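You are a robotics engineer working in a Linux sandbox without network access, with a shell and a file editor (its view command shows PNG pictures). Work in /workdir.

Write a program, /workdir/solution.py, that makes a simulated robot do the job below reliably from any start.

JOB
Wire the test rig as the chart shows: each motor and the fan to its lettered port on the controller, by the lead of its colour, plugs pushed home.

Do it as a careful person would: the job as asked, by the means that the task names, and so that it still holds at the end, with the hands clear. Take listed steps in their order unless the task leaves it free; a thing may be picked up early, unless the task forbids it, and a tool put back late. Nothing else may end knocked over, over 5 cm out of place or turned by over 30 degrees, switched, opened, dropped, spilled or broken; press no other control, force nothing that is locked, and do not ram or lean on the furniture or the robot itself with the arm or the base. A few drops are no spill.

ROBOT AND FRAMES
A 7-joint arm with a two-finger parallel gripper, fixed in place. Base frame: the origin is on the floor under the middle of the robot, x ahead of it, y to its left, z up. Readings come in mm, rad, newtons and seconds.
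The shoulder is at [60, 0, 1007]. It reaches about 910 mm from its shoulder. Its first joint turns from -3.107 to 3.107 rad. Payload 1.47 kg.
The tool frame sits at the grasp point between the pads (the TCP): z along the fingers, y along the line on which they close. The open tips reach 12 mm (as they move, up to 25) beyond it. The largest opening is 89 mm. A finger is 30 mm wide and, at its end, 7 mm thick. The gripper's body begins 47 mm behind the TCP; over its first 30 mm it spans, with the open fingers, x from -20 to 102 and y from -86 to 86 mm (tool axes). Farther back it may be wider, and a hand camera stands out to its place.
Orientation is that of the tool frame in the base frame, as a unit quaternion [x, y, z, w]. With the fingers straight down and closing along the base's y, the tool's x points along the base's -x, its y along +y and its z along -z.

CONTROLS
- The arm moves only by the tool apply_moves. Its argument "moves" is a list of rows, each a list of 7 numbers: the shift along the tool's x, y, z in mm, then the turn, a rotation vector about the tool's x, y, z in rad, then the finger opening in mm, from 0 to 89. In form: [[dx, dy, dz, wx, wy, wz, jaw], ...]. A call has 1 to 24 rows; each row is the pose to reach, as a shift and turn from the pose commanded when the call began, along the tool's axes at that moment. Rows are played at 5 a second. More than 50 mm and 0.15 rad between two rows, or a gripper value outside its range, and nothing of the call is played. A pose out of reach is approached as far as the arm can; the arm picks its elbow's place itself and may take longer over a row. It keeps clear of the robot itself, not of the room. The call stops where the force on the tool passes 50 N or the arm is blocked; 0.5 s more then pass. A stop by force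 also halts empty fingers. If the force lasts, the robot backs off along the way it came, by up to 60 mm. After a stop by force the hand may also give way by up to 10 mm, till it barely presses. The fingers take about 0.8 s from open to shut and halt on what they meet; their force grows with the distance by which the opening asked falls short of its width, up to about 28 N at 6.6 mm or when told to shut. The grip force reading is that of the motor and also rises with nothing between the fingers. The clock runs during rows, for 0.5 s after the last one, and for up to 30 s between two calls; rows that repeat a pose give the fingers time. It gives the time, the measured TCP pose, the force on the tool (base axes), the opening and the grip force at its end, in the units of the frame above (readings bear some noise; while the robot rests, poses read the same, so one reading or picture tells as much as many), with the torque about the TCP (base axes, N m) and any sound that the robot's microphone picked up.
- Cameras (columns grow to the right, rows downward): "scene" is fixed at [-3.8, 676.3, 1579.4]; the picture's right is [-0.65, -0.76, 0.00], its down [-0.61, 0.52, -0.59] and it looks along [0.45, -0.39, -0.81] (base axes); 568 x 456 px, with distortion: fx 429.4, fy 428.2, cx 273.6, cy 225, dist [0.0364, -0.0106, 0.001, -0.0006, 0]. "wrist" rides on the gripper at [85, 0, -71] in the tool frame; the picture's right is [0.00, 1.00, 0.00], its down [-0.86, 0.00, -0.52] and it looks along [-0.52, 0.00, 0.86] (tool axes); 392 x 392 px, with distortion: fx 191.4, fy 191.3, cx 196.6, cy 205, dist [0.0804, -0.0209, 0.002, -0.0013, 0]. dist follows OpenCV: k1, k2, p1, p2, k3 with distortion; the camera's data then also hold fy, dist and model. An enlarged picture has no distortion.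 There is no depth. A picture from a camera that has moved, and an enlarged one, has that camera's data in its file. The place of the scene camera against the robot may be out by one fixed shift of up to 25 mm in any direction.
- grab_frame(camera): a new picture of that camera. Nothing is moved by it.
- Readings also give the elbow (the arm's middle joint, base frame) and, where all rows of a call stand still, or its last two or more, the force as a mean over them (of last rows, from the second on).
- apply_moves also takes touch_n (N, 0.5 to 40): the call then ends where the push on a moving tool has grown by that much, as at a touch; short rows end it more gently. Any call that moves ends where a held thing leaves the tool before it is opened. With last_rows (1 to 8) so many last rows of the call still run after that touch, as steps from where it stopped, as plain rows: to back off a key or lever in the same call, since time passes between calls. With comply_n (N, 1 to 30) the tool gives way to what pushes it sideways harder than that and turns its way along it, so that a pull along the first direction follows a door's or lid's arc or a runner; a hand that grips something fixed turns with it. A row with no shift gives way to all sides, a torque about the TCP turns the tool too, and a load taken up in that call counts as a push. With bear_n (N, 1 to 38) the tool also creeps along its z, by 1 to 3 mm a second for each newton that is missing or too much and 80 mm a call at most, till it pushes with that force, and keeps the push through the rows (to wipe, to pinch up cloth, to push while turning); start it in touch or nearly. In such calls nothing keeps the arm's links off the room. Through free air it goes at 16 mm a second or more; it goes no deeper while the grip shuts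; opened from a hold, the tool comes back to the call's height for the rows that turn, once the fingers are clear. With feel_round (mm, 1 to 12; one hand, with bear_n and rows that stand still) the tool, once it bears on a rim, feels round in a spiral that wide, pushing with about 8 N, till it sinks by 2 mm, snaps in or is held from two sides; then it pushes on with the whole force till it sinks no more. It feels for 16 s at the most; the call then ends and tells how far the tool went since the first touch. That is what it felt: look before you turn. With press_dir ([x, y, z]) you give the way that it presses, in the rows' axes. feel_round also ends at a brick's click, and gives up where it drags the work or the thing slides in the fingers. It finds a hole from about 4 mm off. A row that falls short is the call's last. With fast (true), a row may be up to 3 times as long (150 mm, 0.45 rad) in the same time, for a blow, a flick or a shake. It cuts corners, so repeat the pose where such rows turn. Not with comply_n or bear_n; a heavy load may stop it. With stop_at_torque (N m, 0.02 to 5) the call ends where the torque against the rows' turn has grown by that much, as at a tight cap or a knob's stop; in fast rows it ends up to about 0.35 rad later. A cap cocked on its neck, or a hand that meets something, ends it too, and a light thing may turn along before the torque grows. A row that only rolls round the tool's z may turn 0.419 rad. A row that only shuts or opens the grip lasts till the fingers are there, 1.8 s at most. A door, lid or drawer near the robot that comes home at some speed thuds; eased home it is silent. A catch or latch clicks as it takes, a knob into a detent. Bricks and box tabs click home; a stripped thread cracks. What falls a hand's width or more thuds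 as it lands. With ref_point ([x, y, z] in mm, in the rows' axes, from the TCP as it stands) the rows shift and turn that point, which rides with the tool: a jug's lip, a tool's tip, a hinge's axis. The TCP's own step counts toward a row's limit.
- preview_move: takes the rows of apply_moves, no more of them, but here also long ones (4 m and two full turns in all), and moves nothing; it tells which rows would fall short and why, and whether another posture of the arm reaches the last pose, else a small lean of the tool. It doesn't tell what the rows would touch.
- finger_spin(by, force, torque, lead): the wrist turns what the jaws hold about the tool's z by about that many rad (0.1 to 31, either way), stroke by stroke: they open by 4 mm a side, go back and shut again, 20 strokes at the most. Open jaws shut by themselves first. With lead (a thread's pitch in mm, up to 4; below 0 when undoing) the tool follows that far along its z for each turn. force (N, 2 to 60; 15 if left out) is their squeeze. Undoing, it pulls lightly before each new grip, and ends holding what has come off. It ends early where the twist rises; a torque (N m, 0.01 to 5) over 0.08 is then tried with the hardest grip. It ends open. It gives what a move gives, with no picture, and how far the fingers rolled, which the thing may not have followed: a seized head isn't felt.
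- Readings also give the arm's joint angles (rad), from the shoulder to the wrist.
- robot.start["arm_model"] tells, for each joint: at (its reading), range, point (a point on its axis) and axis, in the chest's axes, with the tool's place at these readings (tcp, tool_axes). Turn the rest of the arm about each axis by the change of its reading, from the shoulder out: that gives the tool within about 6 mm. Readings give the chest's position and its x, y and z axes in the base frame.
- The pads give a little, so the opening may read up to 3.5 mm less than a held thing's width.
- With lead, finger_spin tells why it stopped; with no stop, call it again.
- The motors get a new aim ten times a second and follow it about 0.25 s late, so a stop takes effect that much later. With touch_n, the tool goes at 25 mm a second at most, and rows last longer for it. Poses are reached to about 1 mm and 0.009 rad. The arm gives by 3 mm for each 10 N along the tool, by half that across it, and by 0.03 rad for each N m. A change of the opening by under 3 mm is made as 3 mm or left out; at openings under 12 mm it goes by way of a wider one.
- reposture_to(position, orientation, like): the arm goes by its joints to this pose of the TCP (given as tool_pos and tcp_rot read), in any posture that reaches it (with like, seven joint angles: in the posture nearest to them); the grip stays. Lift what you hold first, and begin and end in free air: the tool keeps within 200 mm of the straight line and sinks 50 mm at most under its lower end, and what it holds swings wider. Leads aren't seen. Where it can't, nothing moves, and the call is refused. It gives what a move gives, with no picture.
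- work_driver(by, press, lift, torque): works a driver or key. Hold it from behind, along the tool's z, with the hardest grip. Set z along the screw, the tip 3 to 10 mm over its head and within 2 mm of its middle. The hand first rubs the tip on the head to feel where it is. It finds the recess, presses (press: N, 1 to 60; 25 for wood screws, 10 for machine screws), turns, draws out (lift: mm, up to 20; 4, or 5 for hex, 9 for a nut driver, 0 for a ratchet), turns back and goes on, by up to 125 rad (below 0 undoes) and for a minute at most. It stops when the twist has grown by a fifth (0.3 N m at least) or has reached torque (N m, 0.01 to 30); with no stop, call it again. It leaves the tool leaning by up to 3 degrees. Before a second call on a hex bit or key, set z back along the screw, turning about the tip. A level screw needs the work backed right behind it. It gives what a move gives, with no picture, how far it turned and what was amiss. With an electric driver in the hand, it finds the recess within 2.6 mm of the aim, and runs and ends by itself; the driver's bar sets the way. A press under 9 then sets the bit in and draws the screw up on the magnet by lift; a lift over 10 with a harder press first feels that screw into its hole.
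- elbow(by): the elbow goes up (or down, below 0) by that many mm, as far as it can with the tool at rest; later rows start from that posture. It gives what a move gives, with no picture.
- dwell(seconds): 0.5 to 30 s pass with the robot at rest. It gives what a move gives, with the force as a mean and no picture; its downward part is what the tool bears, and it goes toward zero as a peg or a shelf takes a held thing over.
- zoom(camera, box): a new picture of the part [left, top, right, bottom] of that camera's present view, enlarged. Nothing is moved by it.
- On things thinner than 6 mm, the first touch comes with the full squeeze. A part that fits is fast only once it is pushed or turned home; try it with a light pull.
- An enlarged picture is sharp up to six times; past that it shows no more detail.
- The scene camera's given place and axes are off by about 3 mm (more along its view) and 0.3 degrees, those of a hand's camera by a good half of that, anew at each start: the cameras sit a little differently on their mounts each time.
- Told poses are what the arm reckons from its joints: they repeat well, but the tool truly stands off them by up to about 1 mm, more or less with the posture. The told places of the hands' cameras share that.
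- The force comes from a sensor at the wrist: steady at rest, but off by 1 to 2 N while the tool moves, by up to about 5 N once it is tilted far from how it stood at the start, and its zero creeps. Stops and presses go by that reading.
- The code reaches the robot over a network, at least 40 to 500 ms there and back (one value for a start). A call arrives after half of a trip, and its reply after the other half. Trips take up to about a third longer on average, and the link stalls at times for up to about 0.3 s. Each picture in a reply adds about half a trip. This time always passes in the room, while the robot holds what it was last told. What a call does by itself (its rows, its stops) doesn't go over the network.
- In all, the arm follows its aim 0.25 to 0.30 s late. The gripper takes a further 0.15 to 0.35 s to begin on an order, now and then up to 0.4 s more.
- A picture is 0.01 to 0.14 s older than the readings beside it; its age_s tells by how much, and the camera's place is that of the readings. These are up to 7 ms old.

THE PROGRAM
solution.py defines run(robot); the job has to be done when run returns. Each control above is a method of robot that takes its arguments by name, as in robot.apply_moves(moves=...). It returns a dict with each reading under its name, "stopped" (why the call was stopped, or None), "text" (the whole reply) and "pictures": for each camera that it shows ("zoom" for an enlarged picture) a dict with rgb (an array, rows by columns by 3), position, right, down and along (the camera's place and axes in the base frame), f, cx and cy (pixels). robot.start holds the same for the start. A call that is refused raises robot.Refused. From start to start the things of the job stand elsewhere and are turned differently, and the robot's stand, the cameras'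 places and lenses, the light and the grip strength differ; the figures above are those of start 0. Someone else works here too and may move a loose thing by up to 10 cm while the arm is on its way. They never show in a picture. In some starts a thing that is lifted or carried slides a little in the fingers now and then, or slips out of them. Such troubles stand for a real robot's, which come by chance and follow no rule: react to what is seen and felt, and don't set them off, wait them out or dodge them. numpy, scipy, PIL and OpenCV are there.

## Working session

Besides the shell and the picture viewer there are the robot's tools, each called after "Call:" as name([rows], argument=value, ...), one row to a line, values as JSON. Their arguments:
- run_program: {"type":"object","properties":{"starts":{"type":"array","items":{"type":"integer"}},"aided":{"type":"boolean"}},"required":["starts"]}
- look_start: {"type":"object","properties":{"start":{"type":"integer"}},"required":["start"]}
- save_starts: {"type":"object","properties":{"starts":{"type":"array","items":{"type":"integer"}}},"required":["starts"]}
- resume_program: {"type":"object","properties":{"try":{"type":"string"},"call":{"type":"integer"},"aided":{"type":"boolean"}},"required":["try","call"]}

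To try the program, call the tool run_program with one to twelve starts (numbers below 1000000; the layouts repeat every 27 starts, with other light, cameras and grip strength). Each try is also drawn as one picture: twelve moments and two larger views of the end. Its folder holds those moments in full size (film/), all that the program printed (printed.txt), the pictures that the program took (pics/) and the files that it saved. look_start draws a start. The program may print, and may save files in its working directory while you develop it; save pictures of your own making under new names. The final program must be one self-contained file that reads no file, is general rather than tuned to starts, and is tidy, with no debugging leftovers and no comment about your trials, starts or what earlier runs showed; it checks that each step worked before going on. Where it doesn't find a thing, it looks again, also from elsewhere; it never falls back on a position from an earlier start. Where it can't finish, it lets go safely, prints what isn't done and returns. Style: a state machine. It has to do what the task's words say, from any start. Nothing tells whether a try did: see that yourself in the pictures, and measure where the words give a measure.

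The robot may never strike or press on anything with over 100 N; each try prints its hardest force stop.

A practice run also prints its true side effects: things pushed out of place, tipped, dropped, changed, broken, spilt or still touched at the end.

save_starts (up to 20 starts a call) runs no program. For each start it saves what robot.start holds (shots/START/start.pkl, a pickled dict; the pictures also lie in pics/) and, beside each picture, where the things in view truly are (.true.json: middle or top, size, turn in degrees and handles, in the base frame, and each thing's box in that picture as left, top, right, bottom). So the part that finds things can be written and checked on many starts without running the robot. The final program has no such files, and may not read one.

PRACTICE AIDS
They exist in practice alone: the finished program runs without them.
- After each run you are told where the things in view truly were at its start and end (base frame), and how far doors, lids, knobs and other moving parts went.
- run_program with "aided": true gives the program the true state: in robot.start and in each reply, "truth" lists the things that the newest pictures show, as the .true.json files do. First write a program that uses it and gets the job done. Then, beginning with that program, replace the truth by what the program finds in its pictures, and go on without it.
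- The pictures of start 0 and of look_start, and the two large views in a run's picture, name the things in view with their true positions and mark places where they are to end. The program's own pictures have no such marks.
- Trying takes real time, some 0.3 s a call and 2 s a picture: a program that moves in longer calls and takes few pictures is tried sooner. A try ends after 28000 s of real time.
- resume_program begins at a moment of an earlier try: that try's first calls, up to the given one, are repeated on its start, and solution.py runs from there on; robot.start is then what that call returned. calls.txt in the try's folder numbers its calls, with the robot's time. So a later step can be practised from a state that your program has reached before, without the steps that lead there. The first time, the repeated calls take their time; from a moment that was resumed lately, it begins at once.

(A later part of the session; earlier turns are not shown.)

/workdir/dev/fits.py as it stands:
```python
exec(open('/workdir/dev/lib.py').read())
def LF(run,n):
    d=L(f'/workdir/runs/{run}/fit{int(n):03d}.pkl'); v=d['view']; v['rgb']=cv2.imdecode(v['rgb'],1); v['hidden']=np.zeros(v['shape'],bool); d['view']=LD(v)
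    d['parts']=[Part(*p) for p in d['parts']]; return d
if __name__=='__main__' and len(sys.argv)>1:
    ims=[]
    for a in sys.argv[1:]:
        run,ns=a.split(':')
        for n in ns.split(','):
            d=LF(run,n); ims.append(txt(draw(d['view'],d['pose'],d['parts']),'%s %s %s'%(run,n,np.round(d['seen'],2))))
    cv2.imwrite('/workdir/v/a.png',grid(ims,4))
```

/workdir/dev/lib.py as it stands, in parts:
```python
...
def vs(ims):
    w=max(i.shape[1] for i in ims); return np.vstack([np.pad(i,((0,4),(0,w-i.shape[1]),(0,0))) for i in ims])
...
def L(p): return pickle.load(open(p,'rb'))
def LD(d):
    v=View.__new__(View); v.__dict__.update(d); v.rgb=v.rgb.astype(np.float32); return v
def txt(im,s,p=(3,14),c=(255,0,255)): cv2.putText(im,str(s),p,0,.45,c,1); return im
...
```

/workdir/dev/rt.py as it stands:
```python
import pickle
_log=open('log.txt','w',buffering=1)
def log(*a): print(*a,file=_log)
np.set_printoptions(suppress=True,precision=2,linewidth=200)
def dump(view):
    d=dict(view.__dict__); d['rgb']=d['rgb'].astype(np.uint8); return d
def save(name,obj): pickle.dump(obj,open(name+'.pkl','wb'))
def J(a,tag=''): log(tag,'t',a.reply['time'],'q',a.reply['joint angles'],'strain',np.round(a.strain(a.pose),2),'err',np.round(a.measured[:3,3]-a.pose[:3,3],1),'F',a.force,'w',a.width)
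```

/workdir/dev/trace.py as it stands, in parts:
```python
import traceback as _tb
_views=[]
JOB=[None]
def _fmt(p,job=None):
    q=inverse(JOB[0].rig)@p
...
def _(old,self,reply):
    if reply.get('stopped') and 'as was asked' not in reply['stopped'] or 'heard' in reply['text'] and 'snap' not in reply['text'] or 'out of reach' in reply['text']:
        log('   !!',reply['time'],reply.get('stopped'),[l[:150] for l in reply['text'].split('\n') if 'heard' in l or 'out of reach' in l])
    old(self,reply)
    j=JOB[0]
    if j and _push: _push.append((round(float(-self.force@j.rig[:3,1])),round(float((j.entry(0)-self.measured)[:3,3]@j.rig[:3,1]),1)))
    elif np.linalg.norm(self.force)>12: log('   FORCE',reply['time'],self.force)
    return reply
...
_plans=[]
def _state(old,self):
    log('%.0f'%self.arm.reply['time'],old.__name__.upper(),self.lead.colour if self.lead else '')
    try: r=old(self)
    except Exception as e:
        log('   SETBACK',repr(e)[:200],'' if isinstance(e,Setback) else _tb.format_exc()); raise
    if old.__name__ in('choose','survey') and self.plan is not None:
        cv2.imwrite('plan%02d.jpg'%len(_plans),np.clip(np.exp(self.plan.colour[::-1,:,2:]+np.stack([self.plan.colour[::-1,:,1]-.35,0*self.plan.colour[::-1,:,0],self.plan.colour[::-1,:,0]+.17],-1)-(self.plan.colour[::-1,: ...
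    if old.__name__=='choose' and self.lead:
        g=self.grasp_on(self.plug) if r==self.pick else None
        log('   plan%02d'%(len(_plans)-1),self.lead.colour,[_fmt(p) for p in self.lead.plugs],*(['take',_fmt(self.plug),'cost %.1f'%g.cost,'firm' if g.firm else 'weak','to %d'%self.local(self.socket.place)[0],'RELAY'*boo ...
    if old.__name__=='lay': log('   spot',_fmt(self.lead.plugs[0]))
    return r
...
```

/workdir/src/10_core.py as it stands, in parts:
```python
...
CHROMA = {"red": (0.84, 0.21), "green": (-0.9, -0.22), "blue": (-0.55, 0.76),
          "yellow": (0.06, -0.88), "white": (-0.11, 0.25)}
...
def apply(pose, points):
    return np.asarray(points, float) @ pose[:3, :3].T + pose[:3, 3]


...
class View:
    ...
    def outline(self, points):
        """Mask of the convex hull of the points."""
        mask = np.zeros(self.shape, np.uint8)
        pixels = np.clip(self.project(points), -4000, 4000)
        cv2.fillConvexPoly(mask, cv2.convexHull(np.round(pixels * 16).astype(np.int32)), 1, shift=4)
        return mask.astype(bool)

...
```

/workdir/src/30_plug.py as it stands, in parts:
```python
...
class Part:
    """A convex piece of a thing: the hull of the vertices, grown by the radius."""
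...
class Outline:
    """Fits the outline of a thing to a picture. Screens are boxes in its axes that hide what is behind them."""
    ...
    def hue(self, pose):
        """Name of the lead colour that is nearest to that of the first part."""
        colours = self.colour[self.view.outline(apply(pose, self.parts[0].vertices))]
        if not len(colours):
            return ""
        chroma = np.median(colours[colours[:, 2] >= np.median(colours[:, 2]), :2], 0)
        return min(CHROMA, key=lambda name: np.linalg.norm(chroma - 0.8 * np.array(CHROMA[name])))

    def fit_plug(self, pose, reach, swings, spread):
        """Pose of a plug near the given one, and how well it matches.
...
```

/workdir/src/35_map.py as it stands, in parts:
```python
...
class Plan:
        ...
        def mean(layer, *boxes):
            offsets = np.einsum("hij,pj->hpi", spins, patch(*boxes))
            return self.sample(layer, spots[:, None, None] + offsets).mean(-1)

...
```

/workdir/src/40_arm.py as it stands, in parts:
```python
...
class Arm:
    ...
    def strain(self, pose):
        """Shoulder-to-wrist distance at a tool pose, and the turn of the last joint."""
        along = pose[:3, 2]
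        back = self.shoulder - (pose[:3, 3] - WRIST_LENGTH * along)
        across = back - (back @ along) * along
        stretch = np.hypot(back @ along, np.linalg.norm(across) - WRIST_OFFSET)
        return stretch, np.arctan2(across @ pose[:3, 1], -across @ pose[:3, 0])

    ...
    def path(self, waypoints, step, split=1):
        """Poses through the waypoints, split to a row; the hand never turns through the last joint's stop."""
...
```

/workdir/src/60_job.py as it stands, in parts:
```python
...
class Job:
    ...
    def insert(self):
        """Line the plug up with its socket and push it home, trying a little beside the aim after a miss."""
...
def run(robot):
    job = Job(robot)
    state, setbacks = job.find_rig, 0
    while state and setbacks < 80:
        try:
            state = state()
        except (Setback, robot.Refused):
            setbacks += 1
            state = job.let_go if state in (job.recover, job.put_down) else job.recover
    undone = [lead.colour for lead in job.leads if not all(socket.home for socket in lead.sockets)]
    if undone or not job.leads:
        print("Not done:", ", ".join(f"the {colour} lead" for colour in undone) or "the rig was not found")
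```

```bash
cd /workdir; cat src/20_rig.py src/30_plug.py src/35_map.py; cat dev/lib.py | head -70
```

```text
# ---------------------------------------------------------------- the rig

@dataclass
class Socket:
    """A socket on the controller or on a device; place is the middle of its mouth."""
    place: np.ndarray
    square: bool
    on_controller: bool
    colour: str = ""
    filled: bool = False
    home: bool = False


def rig_pose(x, y, heading, z=BENCH_Z):
    """Pose of a rig whose sockets are entered along the heading."""
    return make_pose(turn(UP * (heading - np.pi / 2)), (x, y, z))


def face_frame(rig, point):
    """Axes at a point of the rig's front: x to the right, y up."""
    return make_pose(np.column_stack([rig[:3, 0], UP, -rig[:3, 1]]), point)


def find_rig(view):
    """Rough pose of the rig from one picture, and how well it fits (1 at best)."""
    colour = log_colour(cv2.GaussianBlur(view.rgb, (0, 0), 0.7)) - bench_colour(view.rgb)
    dark = ramp(colour[..., 2], -0.1, -0.3) * ramp(colour[..., 1], 0.02, 0.16) * ~view.hidden
    foreign = np.maximum(ramp(colour[..., 1], 0.08, 0.18), ramp(colour[..., 2], -0.55, -0.9)) * ~view.hidden
    devices = rig_boxes()[2:]

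    def misfit(guess):
        pose = rig_pose(guess[0], guess[1], guess[2] / 200)
        box = view.outline_boxes(pose, [CONTROLLER])
        rest = view.outline_boxes(pose, devices) & ~box
        rim = view.outline_boxes(pose, [(-320, 406, -14, 84, 0, 60), (-122, 122, -14, 84, 0, 76)])
        rim &= ~(box | rest)
        parts = (dark[box & ~view.hidden], foreign[rest & ~view.hidden], 1 - foreign[rim & ~view.hidden])
        if min(len(part) for part in parts) < 150:
            return 0.0
        return -np.prod([part.mean() for part in parts]) ** (1 / 3)

    step = 5.0
    xs, ys = np.arange(-500, 1100, step), np.arange(-1000, 1000, step)
    grid = np.stack([*np.meshgrid(xs, ys), np.full((len(ys), len(xs)), BENCH_Z + 62)], -1)
    pixels = view.project(grid).astype(np.float32)
    top_dark, top_foreign = (cv2.remap(layer.astype(np.float32), pixels, None, cv2.INTER_LINEAR)
                             for layer in (dark, foreign))
    offsets = np.stack([*np.meshgrid(*[np.arange(-80, 81) * step] * 2), np.zeros((161, 161))], -1)
    guesses = []
    for heading in np.radians(np.arange(-120, 121, 4)):
        x, y, _ = np.moveaxis(apply(inverse(rig_pose(0, 0, heading, 0)), offsets), -1, 0)
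        row = abs(y - 35) < 25
        masks = (row & (abs(x) < 100), row & (abs(x[..., None] - DEVICE_XS).min(-1) < 20),
                 (abs(abs(y - 35) - 100) < 15) & (abs(x - 40) < 330))
        box, rest, rim = (cv2.filter2D(layer, -1, (mask / mask.sum()).astype(np.float32))
                          for layer, mask in zip((top_dark, top_foreign, top_foreign), masks))
        ahead = grid[..., :2] @ level(heading)[:2]
        score = box * rest * (1 - rim) * ((ahead > 340) & (np.linalg.norm(grid[..., :2], axis=-1) < 850))
        best = np.unravel_index(np.argmax(score), score.shape)
        guesses.append((score[best], xs[best[1]], ys[best[0]], heading * 200))
    fits = []
    for _, *guess in sorted(guesses, reverse=True)[:4]:
        simplex = np.array(guess) + np.vstack([np.zeros(3), np.eye(3) * 15])
        fits.append(optimize.minimize(misfit, guess, method="Nelder-Mead", options={
            "initial_simplex": simplex, "xatol": 0.5, "fatol": 1e-3, "maxfev": 120}))
    fit = min(fits, key=lambda result: result.fun)
    return rig_pose(fit.x[0], fit.x[1], fit.x[2] / 200), -fit.fun


def match_socket(view, rig, socket, search):
    """Where a socket's mouth shows on the plane of the rig's front, and how well it matches."""
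    step = 0.2
    half = np.array([4.6, 4.6] if socket.square else [7.5, 3.9])
    frame = face_frame(rig, socket.place)
    model_xs, model_ys = (np.arange(-count, count + 1) * step for count in ((half + 2.5) / step).astype(int))
    xs, ys = (np.arange(-count, count + 1) * step for count in ((half + 2.5 + search) / step).astype(int))
    colours, seen = view.rectify(frame, xs, ys)
    shade = np.sqrt(colours.mean(-1))
    shade[~seen] = np.median(shade)
    beyond = np.maximum(abs(model_xs) - half[0], abs(model_ys[:, None]) - half[1])
    tones = (0.0, 1.0, 0.25) if socket.on_controller else (0.0, 0.6, 1.0)
    model = np.select([beyond < -0.85, beyond < 0], tones[:2], tones[2]).astype(np.float32)
    scales = np.linalg.norm(view.project(apply(frame, np.eye(3)[:2])) - view.project(socket.place), axis=1)
    blur = 0.7 / scales / step
    model = cv2.GaussianBlur(model, (0, 0), blur[0], sigmaY=blur[1], borderType=cv2.BORDER_REPLICATE)
    scores = cv2.matchTemplate(shade, model, cv2.TM_CCOEFF_NORMED)
    peak = np.array(np.unravel_index(np.argmax(scores), scores.shape))
    weights = np.maximum(scores - scores.max() + 0.05, 0)
    weights[np.linalg.norm(np.indices(scores.shape) - peak[:, None, None], axis=0) > 1.5 / step] = 0
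    row, column = (ndimage.center_of_mass(weights) - (np.array(scores.shape) - 1) / 2) * step
    return apply(frame, [column, row, 0]), float(scores.max())


def read_sign(view, rig, socket):
    """Shape of the lettering that names a socket, and the log colour that it is printed on."""
    span, heights = (18, (9, 30)) if socket.on_controller else (13.5, (-37, -23))
    colours, _ = view.rectify(face_frame(rig, socket.place),
                              np.arange(-span, span, 0.25), np.arange(*heights, 0.25))
    logs = log_colour(colours)
    ground = np.median(logs.reshape(-1, 3), 0)
    ink = cv2.GaussianBlur(abs(colours.mean(-1) - np.median(colours.mean(-1))), (0, 0), 1.0)
    ink = ramp(ink / np.percentile(ink, 96), 0.35, 0.65)
    middle = np.array(ndimage.center_of_mass(ink))
    spread = np.sqrt((ink * (np.indices(ink.shape) - middle[:, None, None]) ** 2).sum((1, 2)) / ink.sum())
    samples = np.array(np.meshgrid(*[np.linspace(-2.2, 2.2, 28)] * 2, indexing="ij"))
    shape = ndimage.map_coordinates(ink, middle[:, None, None] + samples * spread[:, None, None], order=1)
    shape = ndimage.gaussian_filter(shape, 1.0)
    return unit((shape - shape.mean()).ravel()), ground


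def read_rig(rig, views):
    """The rig's true pose and its sockets, each with the colour of the lead that belongs in it."""
    sockets, sources = [], []
    for x in DEVICE_XS + PORT_XS:
        place = apply(rig, [x, 0, SOCKET_HEIGHT])
        view = min(views, key=lambda candidate: abs((candidate.origin - place) @ rig[:3, 0]))
        kinds = [Socket(place, square, x in PORT_XS) for square in (False, True)]
        (spot, score), socket = max(((match_socket(view, rig, kind, (12, 16)), kind) for kind in kinds),
                                    key=lambda pair: pair[0][1])
        if score < 0.55:
            raise Setback("a socket was not seen")
        ray = spot - view.origin
        socket.place = spot + ray * (BENCH_Z + SOCKET_HEIGHT - spot[2]) / ray[2]
        sockets.append(socket)
        sources.append(view)
    places = apply(inverse(rig), [socket.place for socket in sockets])
    slope, offset = np.polyfit(places[:, 0], places[:, 1], 1)
    middle = places[5:, 0].mean()
    if abs(places[:, 1] - slope * places[:, 0] - offset).max() > 5 or np.ptp(places[5:, 0] - PORT_XS) > 4:
        raise Setback("the sockets are not in a row")
    rig = rig @ make_pose(turn(UP * np.arctan(slope)), (middle, offset + slope * middle, 0))
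    shapes, grounds = map(np.array, zip(*(read_sign(view, rig, socket) for view, socket in zip(sources, sockets))))
    likeness = shapes[:5] @ shapes[5:].T
    ports = optimize.linear_sum_assignment(-likeness)[1]
    hues = grounds[:5, :2] - [bench_colour(view.rgb)[:2] for view in sources[:5]]
    colours = optimize.linear_sum_assignment(((hues[:, None] - list(CHROMA.values())) ** 2).sum(-1))[1]
    for device, (port, colour) in enumerate(zip(ports, colours)):
        if likeness[device, port] < 0.4 or sockets[device].square != sockets[5 + port].square:
            raise Setback("the lettering was not read")
        sockets[device].colour = sockets[5 + port].colour = list(CHROMA)[colour]
    return rig, sockets


# ---------------------------------------------------------------- fitting outlines

@dataclass
class Part:
    """A convex piece of a thing: the hull of the vertices, grown by the radius."""
    vertices: np.ndarray
    radius: float = 0.0
    colour: str = ""

    @property
    def box(self):
        return np.column_stack([self.vertices.min(0) - self.radius, self.vertices.max(0) + self.radius]).ravel()

    def contour(self, eye):
        """Points along the outline as seen from the eye, the outward direction at each, and its weight."""
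        middle = self.vertices.mean(0)
        sight = unit(middle - eye)
        rays = self.vertices - eye
        flat = rays @ linalg.null_space(sight[None]) / (rays @ sight)[:, None]
        ring = self.vertices[cv2.convexHull(flat.astype(np.float32) * 1000, returnPoints=False).ravel()]
        samples = []
        for start, end in zip(ring, np.roll(ring, 1, axis=0)):
            normal = np.cross(end - start, unit(start - eye))
            count = int(np.linalg.norm(normal) / 0.8)
            normal = unit(normal) * np.sign(normal @ (start - middle))
            if count > 2:
                points = np.linspace(start, end, count + 1)[1:-1] + normal * self.radius
                samples += [[*point, *normal, count ** -0.5] for point in points]
        return np.reshape(samples, (-1, 7))


def plug_parts(colour, square):
    tip, wide, high = (22, 3.15, 3.15) if square else (21, 6, 2.5)
    shoulder = corners((tip - 1, tip - 1, -wide, wide, -high, high))
    return [Part(corners((-10.8, 10.8, -7.8, 7.8, -4.8, 4.8)), 1.2, colour),
            Part(corners((12, tip - 1, -wide, wide, -high, high))),
            Part(np.vstack([shoulder, corners((tip, tip, 1 - wide, wide - 1, 1 - high, high - 1))]))]


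def finger_parts(opening):
    parts = []
    for side, (inner, outer, length, tip) in itertools.product((-1, 1), ((0, 2, 15, 23), (2, 7, 16, 24))):
        span = side * (opening / 2 + np.array([inner, outer]))
        rounded = [corners((-length + cut, length - cut, *span, -14, tip - 1 + cut)) for cut in (0, 1)]
        parts.append(Part(np.vstack(rounded), 0, "black"))
    return parts


class Outline:
    """Fits the outline of a thing to a picture. Screens are boxes in its axes that hide what is behind them."""

    step = 0.1

    def __init__(self, view, parts, screens=()):
        self.view, self.parts, self.screens = view, parts, list(screens)
        smooth, bench = cv2.GaussianBlur(view.rgb, (0, 0), 0.8), bench_colour(view.rgb)
        self.colour = log_colour(smooth) - bench
        self.shades = np.sqrt((smooth + 4) / np.exp(bench[2]))
        self.covers = {part.colour: tint(self.colour, part.colour).astype(np.float32) for part in parts if part.colour}

    def profiles(self, pose, reach, blur):
        """For points on the outline: how a change of pose moves each along its normal, its weight,
        the contrast along that normal, and how far the part's colour ends there."""
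        eye = apply(inverse(pose), self.view.origin)
        places = np.arange(-round(reach / self.step), round(reach / self.step) + 1) * self.step
        found = []
        for part in self.parts:
            samples = part.contour(eye)
            sight = samples[:, None, :3] + unit(eye - samples[:, :3])[:, None] * np.geomspace(0.3, 30, 14)[:, None]
            others = self.screens + [other.box for other in self.parts if other is not part]
            samples = samples[box_distance(sight, others).min(1, initial=1) > 0]
            points, normals = samples[:, :3], samples[:, 3:6]
            if not len(points):
                continue
            pixels = self.view.project(apply(pose, points[:, None] + places[:, None] * normals[:, None]))
            shades = cv2.remap(self.shades, pixels.astype(np.float32), None, cv2.INTER_LINEAR)
            slope = ndimage.gaussian_filter1d(shades, blur / self.step, axis=1, order=1, mode="nearest")
            contrast = np.linalg.norm(slope, axis=-1) * max(blur, 0.25) / self.step * 2.5
            ending = np.full(contrast.shape, 0.5)
            if part.colour:
                covered = cv2.remap(self.covers[part.colour], pixels.astype(np.float32), None, cv2.INTER_LINEAR)
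                ending = ndimage.correlate1d(covered, np.repeat([1, 0, -1], (6, 7, 6)) / 6, mode="nearest")
            inside = self.view.inside(pixels, 4 + 3 * blur)
            found.append((np.hstack([normals, np.cross(points, normals)]), samples[:, 6], contrast * inside, ending))
        return places, *map(np.concatenate, zip(*found))

    def search(self, pose, reach, turns):
        """The best of the pose's turned variants, shifted across the line of sight by up to reach."""
        results = []
        for vector in turns:
            variant = pose @ make_pose(turn(vector))
            places, slopes, weights, contrast, ending = self.profiles(variant, 1.5 * reach + 1, 0.3)
            strength = np.tanh(contrast / 0.12) * (1 + ending) - 0.7 * np.tanh(ndimage.uniform_filter1d(contrast, 25) / 0.12)
            across = linalg.null_space(apply(inverse(variant), self.view.origin)[None]).T
            shifts = np.array(list(itertools.product(np.arange(-reach, reach + 0.1, 0.25), repeat=2))) @ across
            columns = np.round((shifts @ slopes[:, :3].T - places[0]) / self.step).astype(int)
            scores = strength[np.arange(len(weights)), columns] @ weights / weights.sum()
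            scores -= 0.03 * np.linalg.norm(shifts, axis=1) / reach + 0.1 * np.linalg.norm(vector)
            results.append((scores.max(), variant @ make_pose(position=shifts[np.argmax(scores)])))
        return max(results, key=lambda result: result[0])[1]

    def refine(self, pose, spread):
        """The pose drawn onto the nearest edges, and the share of the outline that has one.

        spread tells how far it may be off along and about its own axes."""
        stiffness = np.diag(1 / np.square(spread))
        start, change = pose, np.zeros(6)
        for reach in (0.9, 0.7, 0.5, 0.4, 0.35):
            places, slopes, weights, contrast, ending = self.profiles(pose, reach + 1, 0.1)
            best = np.argmax(contrast * (1.2 + ending) * np.exp(-0.5 * (places / reach) ** 2), axis=1)
            peak = contrast[np.arange(len(best)), best]
            bump = np.maximum(contrast - 0.6 * peak[:, None], 0) * (abs(places - places[best, None]) < 0.45) + 1e-9
            offsets, sure = bump @ places / bump.sum(1), ramp(peak, 0.03, 0.12)
            update = np.zeros(6)
            for tolerance in np.geomspace(reach, reach / 3, 4):
                trust = weights * sure / (1 + ((offsets - slopes @ update) / tolerance) ** 2) / 0.2 ** 2
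                update = np.linalg.solve(slopes.T * trust @ slopes + stiffness,
                                         slopes.T * trust @ offsets - stiffness @ change)
            change += update
            pose = start @ make_pose(turn(change[3:]), change[:3])
        return pose, np.average(sure * (abs(offsets - slopes @ update) < 0.25), weights=weights)

    def hue(self, pose):
        """Name of the lead colour that is nearest to that of the first part."""
        colours = self.colour[self.view.outline(apply(pose, self.parts[0].vertices))]
        if not len(colours):
            return ""
        chroma = np.median(colours[colours[:, 2] >= np.median(colours[:, 2]), :2], 0)
        return min(CHROMA, key=lambda name: np.linalg.norm(chroma - 0.8 * np.array(CHROMA[name])))

    def fit_plug(self, pose, reach, swings, spread):
        """Pose of a plug near the given one, and how well it matches.

        swings are the turns to try, in order, as (axis, degrees either way)."""
        for axis, swing in swings:
            angles = np.radians(np.arange(-swing, swing + 1, 3 if axis else 6))
            pose = self.search(pose, reach, np.outer(angles, np.eye(3)[axis]))
            reach = min(reach, 3)
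        pose, match = self.refine(pose, spread)
        return pose, match * (self.hue(pose) == self.parts[0].colour)


# ---------------------------------------------------------------- the plan of the bench

def disc(radius):
    return cv2.getStructuringElement(cv2.MORPH_ELLIPSE, (2 * radius + 1,) * 2)


def patch(*boxes):
    """Points spread over flat boxes (x0, x1, y0, y1)."""
    return np.array([point for x0, x1, y0, y1 in boxes for point in itertools.product(
        np.linspace(x0, x1, int((x1 - x0) / 3.5) + 1), np.linspace(y0, y1, int((y1 - y0) / 3.5) + 1))])


class Plan:
    """The bench from above in rig axes, one cell to the mm, pieced together from pictures."""

    xs = np.arange(BENCH[0], BENCH[1] + 40.0)
    ys = np.arange(BENCH[2] - 60, BENCH[3] + 0.0)

    def __init__(self, rig, sockets):
        self.rig, self.sockets = rig, sockets
        self.colour = np.zeros((len(self.ys), len(self.xs), 3), np.float32)
        self.known = np.zeros(self.colour.shape[:2], bool)
        self.fresh = self.known.copy()
        self.bulk = self.heights = None

    def cells(self, box):
        return (slice(*np.searchsorted(self.ys, box[2:4])), slice(*np.searchsorted(self.xs, box[0:2])))

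    def sample(self, layer, points):
        column = np.clip(np.round(points[..., 0] - self.xs[0]).astype(int), 0, len(self.xs) - 1)
        row = np.clip(np.round(points[..., 1] - self.ys[0]).astype(int), 0, len(self.ys) - 1)
        return layer[row, column]

    def fixtures(self):
        """Boxes of the rig and of the plugs that sit in it."""
        seats = [apply(inverse(self.rig), socket.place)[0] for socket in self.sockets if socket.filled]
        return rig_boxes() + [(x - 9, x + 9, -33, 0, 34, 46) for x in seats]

    def paint(self, view, box):
        """Take the part of the bench within the box from this picture."""
        rows, columns = self.cells(box)
        frame = shifted(self.rig, 5 * UP)
        colours, seen = view.rectify(frame, self.xs[columns], self.ys[rows])
        shadow = view.outline_boxes(self.rig, np.add(self.fixtures(), (-3, 3, -1.5, 3, 0, 2)))
        free = view.rectify(frame, self.xs[columns], self.ys[rows], shadow)[1]
        colours = (log_colour(colours) - bench_colour(view.rgb)) * free[..., None]
        self.colour[rows, columns][seen] = colours[seen]
        self.known[rows, columns] |= seen
        self.fresh[rows, columns] |= seen
        self.bulk = self.find_bulk()
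        self.heights = self.find_heights()

    def find_bulk(self):
        """Mask of the large things that stand on the bench, such as the chart."""
        foreign = (np.linalg.norm(self.colour[..., :2], axis=-1) > 0.15) | (self.colour[..., 2] < -0.8)
        foreign[self.ys < BENCH[2] + 5] = False
        solid = cv2.morphologyEx((foreign | ~self.known).astype(np.uint8), cv2.MORPH_CLOSE, disc(1))
        core = cv2.morphologyEx(solid, cv2.MORPH_OPEN, disc(18))
        return (cv2.dilate(core, disc(5)) > 0) & (solid > 0) & (self.ys[:, None] > BENCH[2])

    def find_heights(self):
        """Height of all that the hand has to keep clear of; large things are taken to be steep."""
        padded = np.pad(self.bulk, 1, mode="edge")
        heights = np.minimum(ndimage.distance_transform_edt(padded, sampling=(2, 8))[1:-1, 1:-1], 280)
        heights[self.ys < 150] = np.minimum(heights[self.ys < 150], 50)
        heights[:, self.xs > BENCH[1]] = 1000
        for box in self.fixtures():
            heights[self.cells(box)] = np.maximum(heights[self.cells(box)], box[5])
        return heights.astype(np.float32)

    def layer(self, name):
        """How far each cell shows the colour. The fringe of a blue thing would pass for white."""
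        cover = tint(self.colour, name).astype(np.float32) * ~self.bulk
        if name == "white":
            cover *= 1 - cv2.dilate(tint(self.colour, "blue").astype(np.float32), disc(2))
        cover[self.ys < BENCH[2] - (2 if name in ("white", "black") else 25)] = 0
        return cover

    def clutter(self, name):
        """How far each cell is taken up by a lead of another colour."""
        return np.max([self.layer(other) for other in CHROMA if other != name], 0)

    def room(self, name):
        """Distance of each cell from the leads of other colours."""
        return ndimage.distance_transform_edt(cv2.blur(self.clutter(name), (5, 5)) < 0.4)

    def plugs(self, name):
        """Poses of the loose plugs of a colour in the fresh part of the plan, the likeliest first."""
        own, black, white = self.layer(name), tint(self.colour, "black"), tint(self.colour, "white")
        core = (cv2.blur(own, (11, 11)) > 0.72) & self.fresh & (self.ys[:, None] > BENCH[2] - 10)
        rows, columns = np.nonzero(core[::2, ::2])
        spots = np.column_stack([self.xs[2 * columns], self.ys[2 * rows]])
        headings = np.radians(np.arange(0, 360, 6))
        spins = np.array([turn(UP * heading)[:2, :2] for heading in headings])

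        def mean(layer, *boxes):
            offsets = np.einsum("hij,pj->hpi", spins, patch(*boxes))
            return self.sample(layer, spots[:, None, None] + offsets).mean(-1)

        body = mean(own, (-10.5, 10.5, -5.5, 5.5)) * (0.75 + 0.25 * mean(own, (-10.5, 10.5, -8, -8), (-10.5, 10.5, 8, 8)))
        around = mean(own, (-12, 12, -15, -15), (-12, 12, 15, 15), (-16, -16, -10, 10), (16, 16, 8, 12), (16, 16, -12, -8))
        tail, nose = mean(black, (-18.5, -15, -1.75, 1.75)), mean(white, (15, 18.5, -1.75, 1.75))
        scores = body * (1 - around) * (0.25 + 0.5 * tail + 0.25 * nose)
        found = []
        while scores.size and scores.max() > 0.5 and len(found) < 4:
            spot, heading = np.unravel_index(np.argmax(scores), scores.shape)
            found.append(self.rig @ make_pose(turn(UP * headings[heading]), (*spots[spot], 6)))
            scores[np.linalg.norm(spots - spots[spot], axis=1) < 16] = 0
        return found
import glob,sys,pickle,json,time,os
for _f in sorted(glob.glob('/workdir/src/*.py')): exec(compile(open(_f).read(),_f,'exec'))
sys.path.insert(0,'/workdir/dev')
def hs(ims):
    h=max(i.shape[0] for i in ims); return np.hstack([np.pad(i,((0,h-i.shape[0]),(0,4),(0,0))) for i in ims])
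def vs(ims):
    w=max(i.shape[1] for i in ims); return np.vstack([np.pad(i,((0,4),(0,w-i.shape[1]),(0,0))) for i in ims])
def grid(ims,n): return vs([hs(ims[i:i+n]) for i in range(0,len(ims),n)])
def bgr(rgb): return np.ascontiguousarray(np.clip(rgb,0,255).astype(np.uint8)[...,::-1])
def LV(p):
    c=json.load(open(p[:-4]+'.json')); c['rgb']=cv2.imread(p)[...,::-1].copy(); return View(c)
def L(p): return pickle.load(open(p,'rb'))
def LD(d):
    v=View.__new__(View); v.__dict__.update(d); v.rgb=v.rgb.astype(np.float32); return v
def txt(im,s,p=(3,14),c=(255,0,255)): cv2.putText(im,str(s),p,0,.45,c,1); return im
def draw(v,pose,parts,scale=1):
    im=cv2.resize(bgr(v.rgb),None,fx=scale,fy=scale,interpolation=cv2.INTER_CUBIC)
    for p in parts:
        pts=p.contour(apply(inverse(pose),v.origin))[:,:3]
        for q in (v.project(apply(pose,pts))+.5)*scale-.5: cv2.circle(im,tuple(np.round(q*16).astype(int).tolist()),16,(255,255,0),-1,cv2.LINE_AA,4)
    return im
np.set_printoptions(suppress=True,precision=2,linewidth=200)
```

```bash
cd /workdir; ls runs/014_start7 | grep -v "fit\|plan"; head -5 runs/014_start7/calls.txt | cut -c1-300; python3 -c "
import pickle
s=pickle.load(open('shots/0/start.pkl','rb'))
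import pprint; pprint.pprint(s['arm_model']); print(s.keys())"; python3 dev/fits.py 014_start7:25,27,29,30
```

```text
calls.txt
film
film.png
log.txt
pics
printed.txt
solution.py
1 0.1 s grab_frame
2 5.0 s reposture_to
3 5.2 s grab_frame
4 10.2 s apply_moves
5 10.4 s zoom
{'at': [-1.55177, -0.77388, 0.95836, 1.86296, 0.62029, 1.75039, 2.51275],
 'axis': [[0.0, 0.0, 1.0],
          [0.9998, 0.0191, 0.0],
          [-0.0133, 0.6988, 0.7152],
          [0.5636, 0.5961, -0.5719],
          [0.7948, -0.58, 0.1788],
          [0.5894, 0.8078, 0.0001],
          [0.0001, 0.0, -1.0]],
 'point': [[60.0, 0.0, 0.0],
           [60.0, 0.0, 0.0],
           [56.1, 204.7, 209.6],
           [99.5, 184.0, 230.6],
           [389.1, 28.4, 353.9],
           [389.1, 28.4, 353.9],
           [450.5, -16.4, 256.9]],
 'range': [[-3.05433, 3.05433],
           [-2.02458, 2.05949],
           [-3.05433, 3.05433],
           [-0.05236, 3.15905],
           [-3.05433, 3.05433],
           [-1.65806, 3.10669],
           [-3.05433, 3.05433]],
 'slides': [False, False, False, False, False, False, False],
 'tcp': [450.5, -16.4, 107.1],
 'tool_axes': [[-1.0, 0.0015, -0.0001],
               [0.0015, 1.0, 0.0],
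               [0.0001, 0.0, -1.0]]}
dict_keys(['stopped', 'text', 'time', 'tool_pos', 'tcp_rot', 'ft_force', 'moment', 'gripper_width', 'gripper_force', 'joint angles', 'elbow', 'chest position', 'chest axes', 'pictures', 'arm_model'])
```

View /workdir/v/a.png

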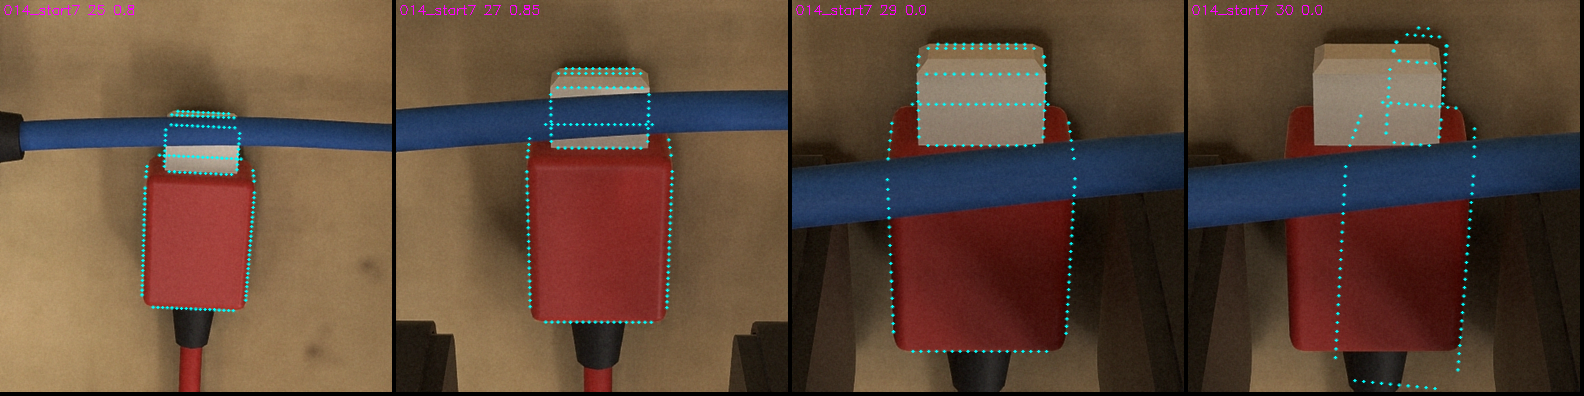

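```bash
cd /workdir; python3 - <<'E'
s=open('dev/trace.py').read()
s=s.replace("""    old(self,reply)
    j=JOB[0]
""","""    old(self,reply)
    j=JOB[0]
    print(reply['time'],_cur[0],*reply['joint angles'],'|',*np.round(self.measured[:3,3]),'|',*np.round(self.strain(self.measured),2),'|',*reply['elbow'],'|',*reply['tcp_rot'],file=_jl)
""")
s=s.replace("_views=[]","_views=[]\n_cur=['']\n_jl=open('joints.txt','w',buffering=1)")
s=s.replace("def _state(old,self):\n","def _state(old,self):\n    _cur[0]=old.__name__\n")
open('dev/trace.py','w').write(s)
s=open('src/30_plug.py').read()
old=s[s.index("    def hue(self, pose):"):s.index("    def fit_plug(")]
new='''    def shows_colour(self, pose):
        """Whether much of the first part is nearer to its own colour than to that of any other lead."""
        chroma = self.colour[self.view.outline(apply(pose, self.parts[0].vertices))][:, :2]
        nearest = np.linalg.norm(chroma[:, None] - 0.8 * np.array(list(CHROMA.values())), axis=-1).argmin(1)
        return np.sum(nearest == list(CHROMA).index(self.parts[0].colour)) > 0.35 * len(chroma)

'''
s=s.replace(old,new).replace("match * (self.hue(pose) == self.parts[0].colour)","match * self.shows_colour(pose)")
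open('src/30_plug.py','w').write(s)
s=open('src/60_job.py').read()
s=s.replace("setbacks < 80","setbacks < 8")
open('src/60_job.py','w').write(s)
E
cat dev/fits.py | head -20; cat dev/build.sh; python3 - <<'E'
import sys; sys.path.insert(0,'/workdir/dev')
exec(open('/workdir/dev/lib.py').read())
import collections
res=collections.defaultdict(list)
for f in sorted(glob.glob('/workdir/runs/014*/fit*.pkl')):
    d=L(f)
    if d['seen']<.75 and d['seen']>0: continue
    v=dict(d['view']); v['rgb']=cv2.imdecode(v['rgb'],1); v=LD(v)
    parts=[Part(*p) for p in d['parts']]
    o=Outline(v,parts)
    chroma=o.colour[v.outline(apply(d['pose'],parts[0].vertices))][:,:2]
    near=np.linalg.norm(chroma[:,None]-.8*np.array(list(CHROMA.values())),axis=-1).argmin(1)
    res[parts[0].colour].append(round(float(np.mean(near==list(CHROMA).index(parts[0].colour))),2))
for k,v in res.items(): print(k,sorted(v)[:8])
E
```

```text
exec(open('/workdir/dev/lib.py').read())
def LF(run,n):
    d=L(f'/workdir/runs/{run}/fit{int(n):03d}.pkl'); v=d['view']; v['rgb']=cv2.imdecode(v['rgb'],1); v['hidden']=np.zeros(v['shape'],bool); d['view']=LD(v)
    d['parts']=[Part(*p) for p in d['parts']]; return d
if __name__=='__main__' and len(sys.argv)>1:
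    ims=[]
    for a in sys.argv[1:]:
        run,ns=a.split(':')
        for n in ns.split(','):
            d=LF(run,n); ims.append(txt(draw(d['view'],d['pose'],d['parts']),'%s %s %s'%(run,n,np.round(d['seen'],2))))
    cv2.imwrite('/workdir/v/a.png',grid(ims,4))
#!/bin/bash
cd /workdir; cat src/*.py > solution.py
for f in "$@"; do echo >> solution.py; cat $f >> solution.py; done
python3 -c "import ast;ast.parse(open('/workdir/solution.py').read())"
blue [0.0, 0.0, 0.84, 0.84, 0.87, 0.88, 0.88, 0.88]
green [0.63, 0.68, 0.83, 0.87, 0.88, 0.88, 0.88, 0.88]
red [0.6, 0.62, 0.88, 0.89, 0.89, 0.89, 0.89, 0.89]
yellow [0.86, 0.87, 0.88, 0.89, 0.89, 0.89, 0.89, 0.9]
white [1.0, 1.0, 1.0, 1.0, 1.0, 1.0, 1.0, 1.0]
```

```bash
cd /workdir; dev/build.sh dev/rt.py dev/trace.py
```

```text
(no output)
```

Call:
run_program(starts=[7,25,0,10])

```text
start 7: the program ran to its end; ended at 706 s after 465 calls; force stops 0; side effects: none; picture: runs/015_start7/film.png
truly, at the start (base frame, mm): red lead middle [475.0, -91.0, 742.0]; red plug middle [487.0, 165.0, 746.0], turned -3.0 degrees; red plug middle [463.0, -347.0, 746.0], turned 177.0 degrees; green lead middle [402.0, 8.0, 743.0]; green plug middle [395.0, 187.0, 746.0], turned 2.0 degrees; green plug middle [408.0, -170.0, 746.0], turned -178.0 degrees; blue lead middle [388.0, -334.0, 743.0]; blue plug middle [354.0, -158.0, 746.0], turned 11.0 degrees; blue plug middle [423.0, -510.0, 746.0], turned -169.0 degrees; yellow lead middle [625.0, -199.0, 743.0]; yellow plug middle [627.0, 58.0, 746.0], turned 0.0 degrees; yellow plug middle [623.0, -455.0, 746.0], turned 180.0 degrees; white lead middle [693.0, -172.0, 742.0]; white plug middle [703.0, 110.0, 746.0], turned -2.0 degrees; white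 plug middle [682.0, -453.0, 746.0], turned 178.0 degrees
truly, at the end (base frame, mm): red lead middle [421.0, -91.0, 755.0]; red plug middle [508.0, 90.0, 780.0], turned -89.0 degrees; red plug middle [508.0, -225.0, 780.0], turned -90.0 degrees; green lead middle [417.0, -51.0, 762.0]; green plug middle [507.0, 5.0, 780.0], turned -91.0 degrees; green plug middle [508.0, -105.0, 780.0], turned -90.0 degrees; blue lead middle [420.0, -303.0, 761.0]; blue plug middle [508.0, -265.0, 780.0], turned -90.0 degrees; blue plug middle [508.0, -375.0, 780.0], turned -90.0 degrees; yellow lead middle [403.0, -298.0, 754.0]; yellow plug middle [508.0, -145.0, 780.0], turned -90.0 degrees; yellow plug middle [508.0, -460.0, 780.0], turned -90.0 degrees; white lead middle [399.0, -363.0, 753.0]; white plug middle [508.0, -185.0, 780.0], turned -90.0 degrees; white plug middle [508.0, -550.0, 780.0], turned -89.0 degrees

start 25: the program ran to its end; ended at 267 s after 184 calls; force stops 0; side effects: none; picture: runs/015_start25/film.png
truly, at the start (base frame, mm): red lead middle [493.0, -62.0, 743.0]; red plug middle [475.0, 194.0, 746.0], turned 2.0 degrees; red plug middle [519.0, -317.0, 750.0], turned -172.0 degrees; green lead middle [529.0, 237.0, 744.0]; green plug middle [595.0, 403.0, 746.0], turned -20.0 degrees; green plug middle [449.0, 78.0, 747.0], turned 151.0 degrees; blue lead middle [525.0, -333.0, 743.0]; blue plug middle [468.0, -163.0, 746.0], turned 18.0 degrees; blue plug middle [579.0, -504.0, 746.0], turned -162.0 degrees; yellow lead middle [768.0, 4.0, 743.0]; yellow plug middle [800.0, 258.0, 746.0], turned -7.0 degrees; yellow plug middle [736.0, -251.0, 746.0], turned 173.0 degrees; white lead middle [827.0, -37.0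, 742.0]; white plug middle [872.0, 242.0, 746.0], turned -9.0 degrees; white plug middle [782.0, -315.0, 746.0], turned 171.0 degrees
truly, at the end (base frame, mm): red lead middle [547.0, -27.0, 743.0]; red plug middle [472.0, 188.0, 746.0], turned 28.0 degrees; red plug middle [432.0, -177.0, 746.0], turned 99.0 degrees; green lead middle [515.0, 98.0, 761.0]; green plug middle [608.0, 45.0, 780.0], turned -90.0 degrees; green plug middle [608.0, 155.0, 780.0], turned -90.0 degrees; blue lead middle [518.0, -147.0, 751.0]; blue plug middle [563.0, -2.0, 746.0], turned -20.0 degrees; blue plug middle [608.0, -225.0, 780.0], turned -90.0 degrees; yellow lead middle [768.0, 4.0, 743.0]; yellow plug middle [800.0, 258.0, 746.0], turned -7.0 degrees; yellow plug middle [736.0, -251.0, 746.0], turned 173.0 degrees; white lead middle [827.0, -37.0, 742.0]; white plug middle [872.0, 242.0, 746.0], turned -9.0 degrees; white plug middle [782.0, -315.0, 746.0], turned 171.0 degrees
Not done: the red lead, the blue lead, the yellow lead, the white lead

start 0: the program ran to its end; ended at 667 s after 425 calls; force stops 0; side effects: none; picture: runs/015_start0/film.png
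truly, at the start (base frame, mm): red lead middle [351.0, 368.0, 742.0]; red plug middle [162.0, 541.0, 746.0], turned 47.0 degrees; red plug middle [540.0, 194.0, 746.0], turned -133.0 degrees; green lead middle [346.0, 426.0, 743.0]; green plug middle [230.0, 563.0, 746.0], turned 40.0 degrees; green plug middle [461.0, 290.0, 746.0], turned -140.0 degrees; blue lead middle [517.0, 125.0, 743.0]; blue plug middle [388.0, 249.0, 746.0], turned 46.0 degrees; blue plug middle [646.0, 1.0, 746.0], turned -134.0 degrees; yellow lead middle [597.0, 372.0, 743.0]; yellow plug middle [406.0, 542.0, 746.0], turned 48.0 degrees; yellow plug middle [790.0, 202.0, 746.0], turned -130.0 degrees; white lead middle [547.0, 472.0, 742.0]; white plug middle [356.0, 680.0, 746.0], turned 42.0 degrees; white plug middle [737.0, 264.0, 746.0], turned -136.0 degrees
truly, at the end (base frame, mm): red lead middle [332.0, 309.0, 756.0]; red plug middle [518.0, 271.0, 780.0], turned -45.0 degrees; red plug middle [295.0, 494.0, 780.0], turned -45.0 degrees; green lead middle [306.0, 324.0, 758.0]; green plug middle [433.0, 356.0, 780.0], turned -45.0 degrees; green plug middle [194.0, 433.0, 749.0], turned 15.0 degrees; blue lead middle [523.0, 135.0, 762.0]; blue plug middle [547.0, 242.0, 780.0], turned -45.0 degrees; blue plug middle [624.0, 165.0, 780.0], turned -45.0 degrees; yellow lead middle [597.0, 372.0, 743.0]; yellow plug middle [406.0, 542.0, 746.0], turned 48.0 degrees; yellow plug middle [790.0, 202.0, 746.0], turned -130.0 degrees; white lead middle [547.0, 472.0, 742.0]; white plug middle [356.0, 680.0, 746.0], turned 42.0 degrees; white plug middle [737.0, 264.0, 746.0], turned -136.0 degrees; wiring chart middle [712.0, 591.0, 873.0], turned -57.0 degrees
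Not done: the green lead, the yellow lead, the white lead

start 10: the program ran to its end; ended at 172 s after 90 calls; force stops 0; side effects: none; picture: runs/015_start10/film.png
truly, at the start (base frame, mm): red lead middle [564.0, -81.0, 742.0]; red plug middle [567.0, 174.0, 746.0], turned 2.0 degrees; red plug middle [567.0, -337.0, 746.0], turned 180.0 degrees; green lead middle [550.0, 139.0, 744.0]; green plug middle [494.0, 309.0, 746.0], turned 15.0 degrees; green plug middle [606.0, -30.0, 746.0], turned -164.0 degrees; blue lead middle [524.0, -341.0, 743.0]; blue plug middle [508.0, -163.0, 746.0], turned 5.0 degrees; blue plug middle [541.0, -519.0, 746.0], turned -175.0 degrees; yellow lead middle [738.0, -38.0, 743.0]; yellow plug middle [756.0, 218.0, 746.0], turned -4.0 degrees; yellow plug middle [720.0, -294.0, 746.0], turned 176.0 degrees; white lead middle [777.0, -164.0, 742.0]; white plug middle [777.0, 118.0, 746.0], turned 0.0 degrees; white plug middle [776.0, -446.0, 746.0], turned 180.0 degrees
truly, at the end (base frame, mm): red lead middle [564.0, -81.0, 742.0]; red plug middle [567.0, 174.0, 746.0], turned 2.0 degrees; red plug middle [567.0, -337.0, 746.0], turned 180.0 degrees; green lead middle [502.0, 40.0, 760.0]; green plug middle [608.0, -5.0, 780.0], turned -90.0 degrees; green plug middle [509.0, 189.0, 749.0], turned 178.0 degrees; blue lead middle [524.0, -341.0, 743.0]; blue plug middle [508.0, -163.0, 746.0], turned 5.0 degrees; blue plug middle [541.0, -519.0, 746.0], turned -175.0 degrees; yellow lead middle [738.0, -38.0, 743.0]; yellow plug middle [756.0, 218.0, 746.0], turned -4.0 degrees; yellow plug middle [720.0, -294.0, 746.0], turned 176.0 degrees; white lead middle [777.0, -164.0, 742.0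]; white plug middle [777.0, 118.0, 746.0], turned 0.0 degrees; white plug middle [776.0, -446.0, 746.0], turned 180.0 degrees
Not done: the red lead, the green lead, the blue lead, the yellow lead, the white lead
```

```bash
cd /workdir; for s in 0 10 25 7; do echo == $s; grep -B2 "SETBACK" runs/015_start$s/log.txt | cut -c1-170 | head -12; done
cat > dev/jplot.py <<'E'
exec(open('/workdir/dev/lib.py').read())
ims=[]
cols=[(0,0,255),(0,160,0),(255,0,0),(0,180,180),(255,0,255),(200,200,0),(0,0,0)]
for run in sys.argv[1:]:
    rows=[l.split() for l in open(f'/workdir/runs/{run}/joints.txt')]
    rows=[r for r in rows if r[9]=='|']
    q=np.array([[float(x) for x in r[2:9]] for r in rows]); P=np.array([[float(x) for x in r[10:13]] for r in rows])
    q[:,0]-=np.arctan2(P[:,1],P[:,0]-60)
    im=np.full((260,1500,3),255,np.uint8)
    for y in(-3.05,0,3.05): cv2.line(im,(0,int(130-38*y)),(1500,int(130-38*y)),(200,200,200))
    sx=1490/max(len(q),200)
    last=None
    for i,r in enumerate(rows):
        if r[1]!=last and r[1] in('hoist','pick','put_down','recover'): cv2.line(im,(int(i*sx),0),(int(i*sx),260),(220,220,220)); txt(im,r[1][:2],(int(i*sx),255),(0,0,0))
        last=r[1]
    for j in range(7): cv2.polylines(im,[np.column_stack([np.arange(len(q))*sx,130-38*q[:,j]]).astype(np.int32)],False,cols[j],1,cv2.LINE_AA); txt(im,'q%d'%(j+1),(200+30*j,12),cols[j])
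    ims.append(txt(im,run))
cv2.imwrite('/workdir/v/a.png',vs(ims))
E
python3 dev/jplot.py 015_start{0,10,25,7}
```

```text
== 0
500 CHOOSE red
   !! 520.6 None ['out of reach, approached as far as the arm can: row 14 (row 14: joint 1 at its end (1 is at the shoulder); short by 14.0 mm and 0.017 rad)']
   SETBACK Setback('a pose was out of reach') 
--
522 CHOOSE yellow
   !! 541.2 None ['out of reach, approached as far as the arm can: row 14 (row 14: joint 1 at its end (1 is at the shoulder); short by 16.0 mm and 0.017 rad)']
   SETBACK Setback('a pose was out of reach') 
--
543 CHOOSE yellow
   !! 560.6 None ['out of reach, approached as far as the arm can: row 14 (row 14: joint 1 at its end (1 is at the shoulder); short by 17.0 mm and 0.017 rad)']
   SETBACK Setback('a pose was out of reach') 
--
== 10
151 PICK green
   !! 155.0 None ['out of reach, approached as far as the arm can: row 8 (row 8: joint 6, 7 at its end (1 is at the shoulder); short by 4.0 mm and 0.052 rad)']
   SETBACK Setback('a pose was out of reach') 
--
155 LET_GO green
   !! 157.4 None ['out of reach, approached as far as the arm can: row 1 (row 1: joint 6, 7 at its end (1 is at the shoulder); short by 9.0 mm and 0.0 rad)']
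   SETBACK Setback('a pose was out of reach') 
--
157 LET_GO green
   !! 159.9 None ['out of reach, approached as far as the arm can: row 1 (row 1: joint 6, 7 at its end (1 is at the shoulder); short by 9.0 mm and 0.0 rad)']
   SETBACK Setback('a pose was out of reach') 
--
== 25
252 PICK blue
   !! 254.4 None ['out of reach, approached as far as the arm can: row 5 (row 5: joint 6, 7 at its end (1 is at the shoulder); short by 12.0 mm and 0.122 rad)']
   SETBACK Setback('a pose was out of reach') 
--
254 LET_GO blue
   !! 256.2 None ['out of reach, approached as far as the arm can: row 1 (row 1: joint 6, 7 at its end (1 is at the shoulder); short by 9.0 mm and 0.0 rad)']
   SETBACK Setback('a pose was out of reach') 
--
256 LET_GO blue
   !! 257.9 None ['out of reach, approached as far as the arm can: row 1 (row 1: joint 6, 7 at its end (1 is at the shoulder); short by 9.0 mm and 0.0 rad)']
   SETBACK Setback('a pose was out of reach') 
--
== 7
```

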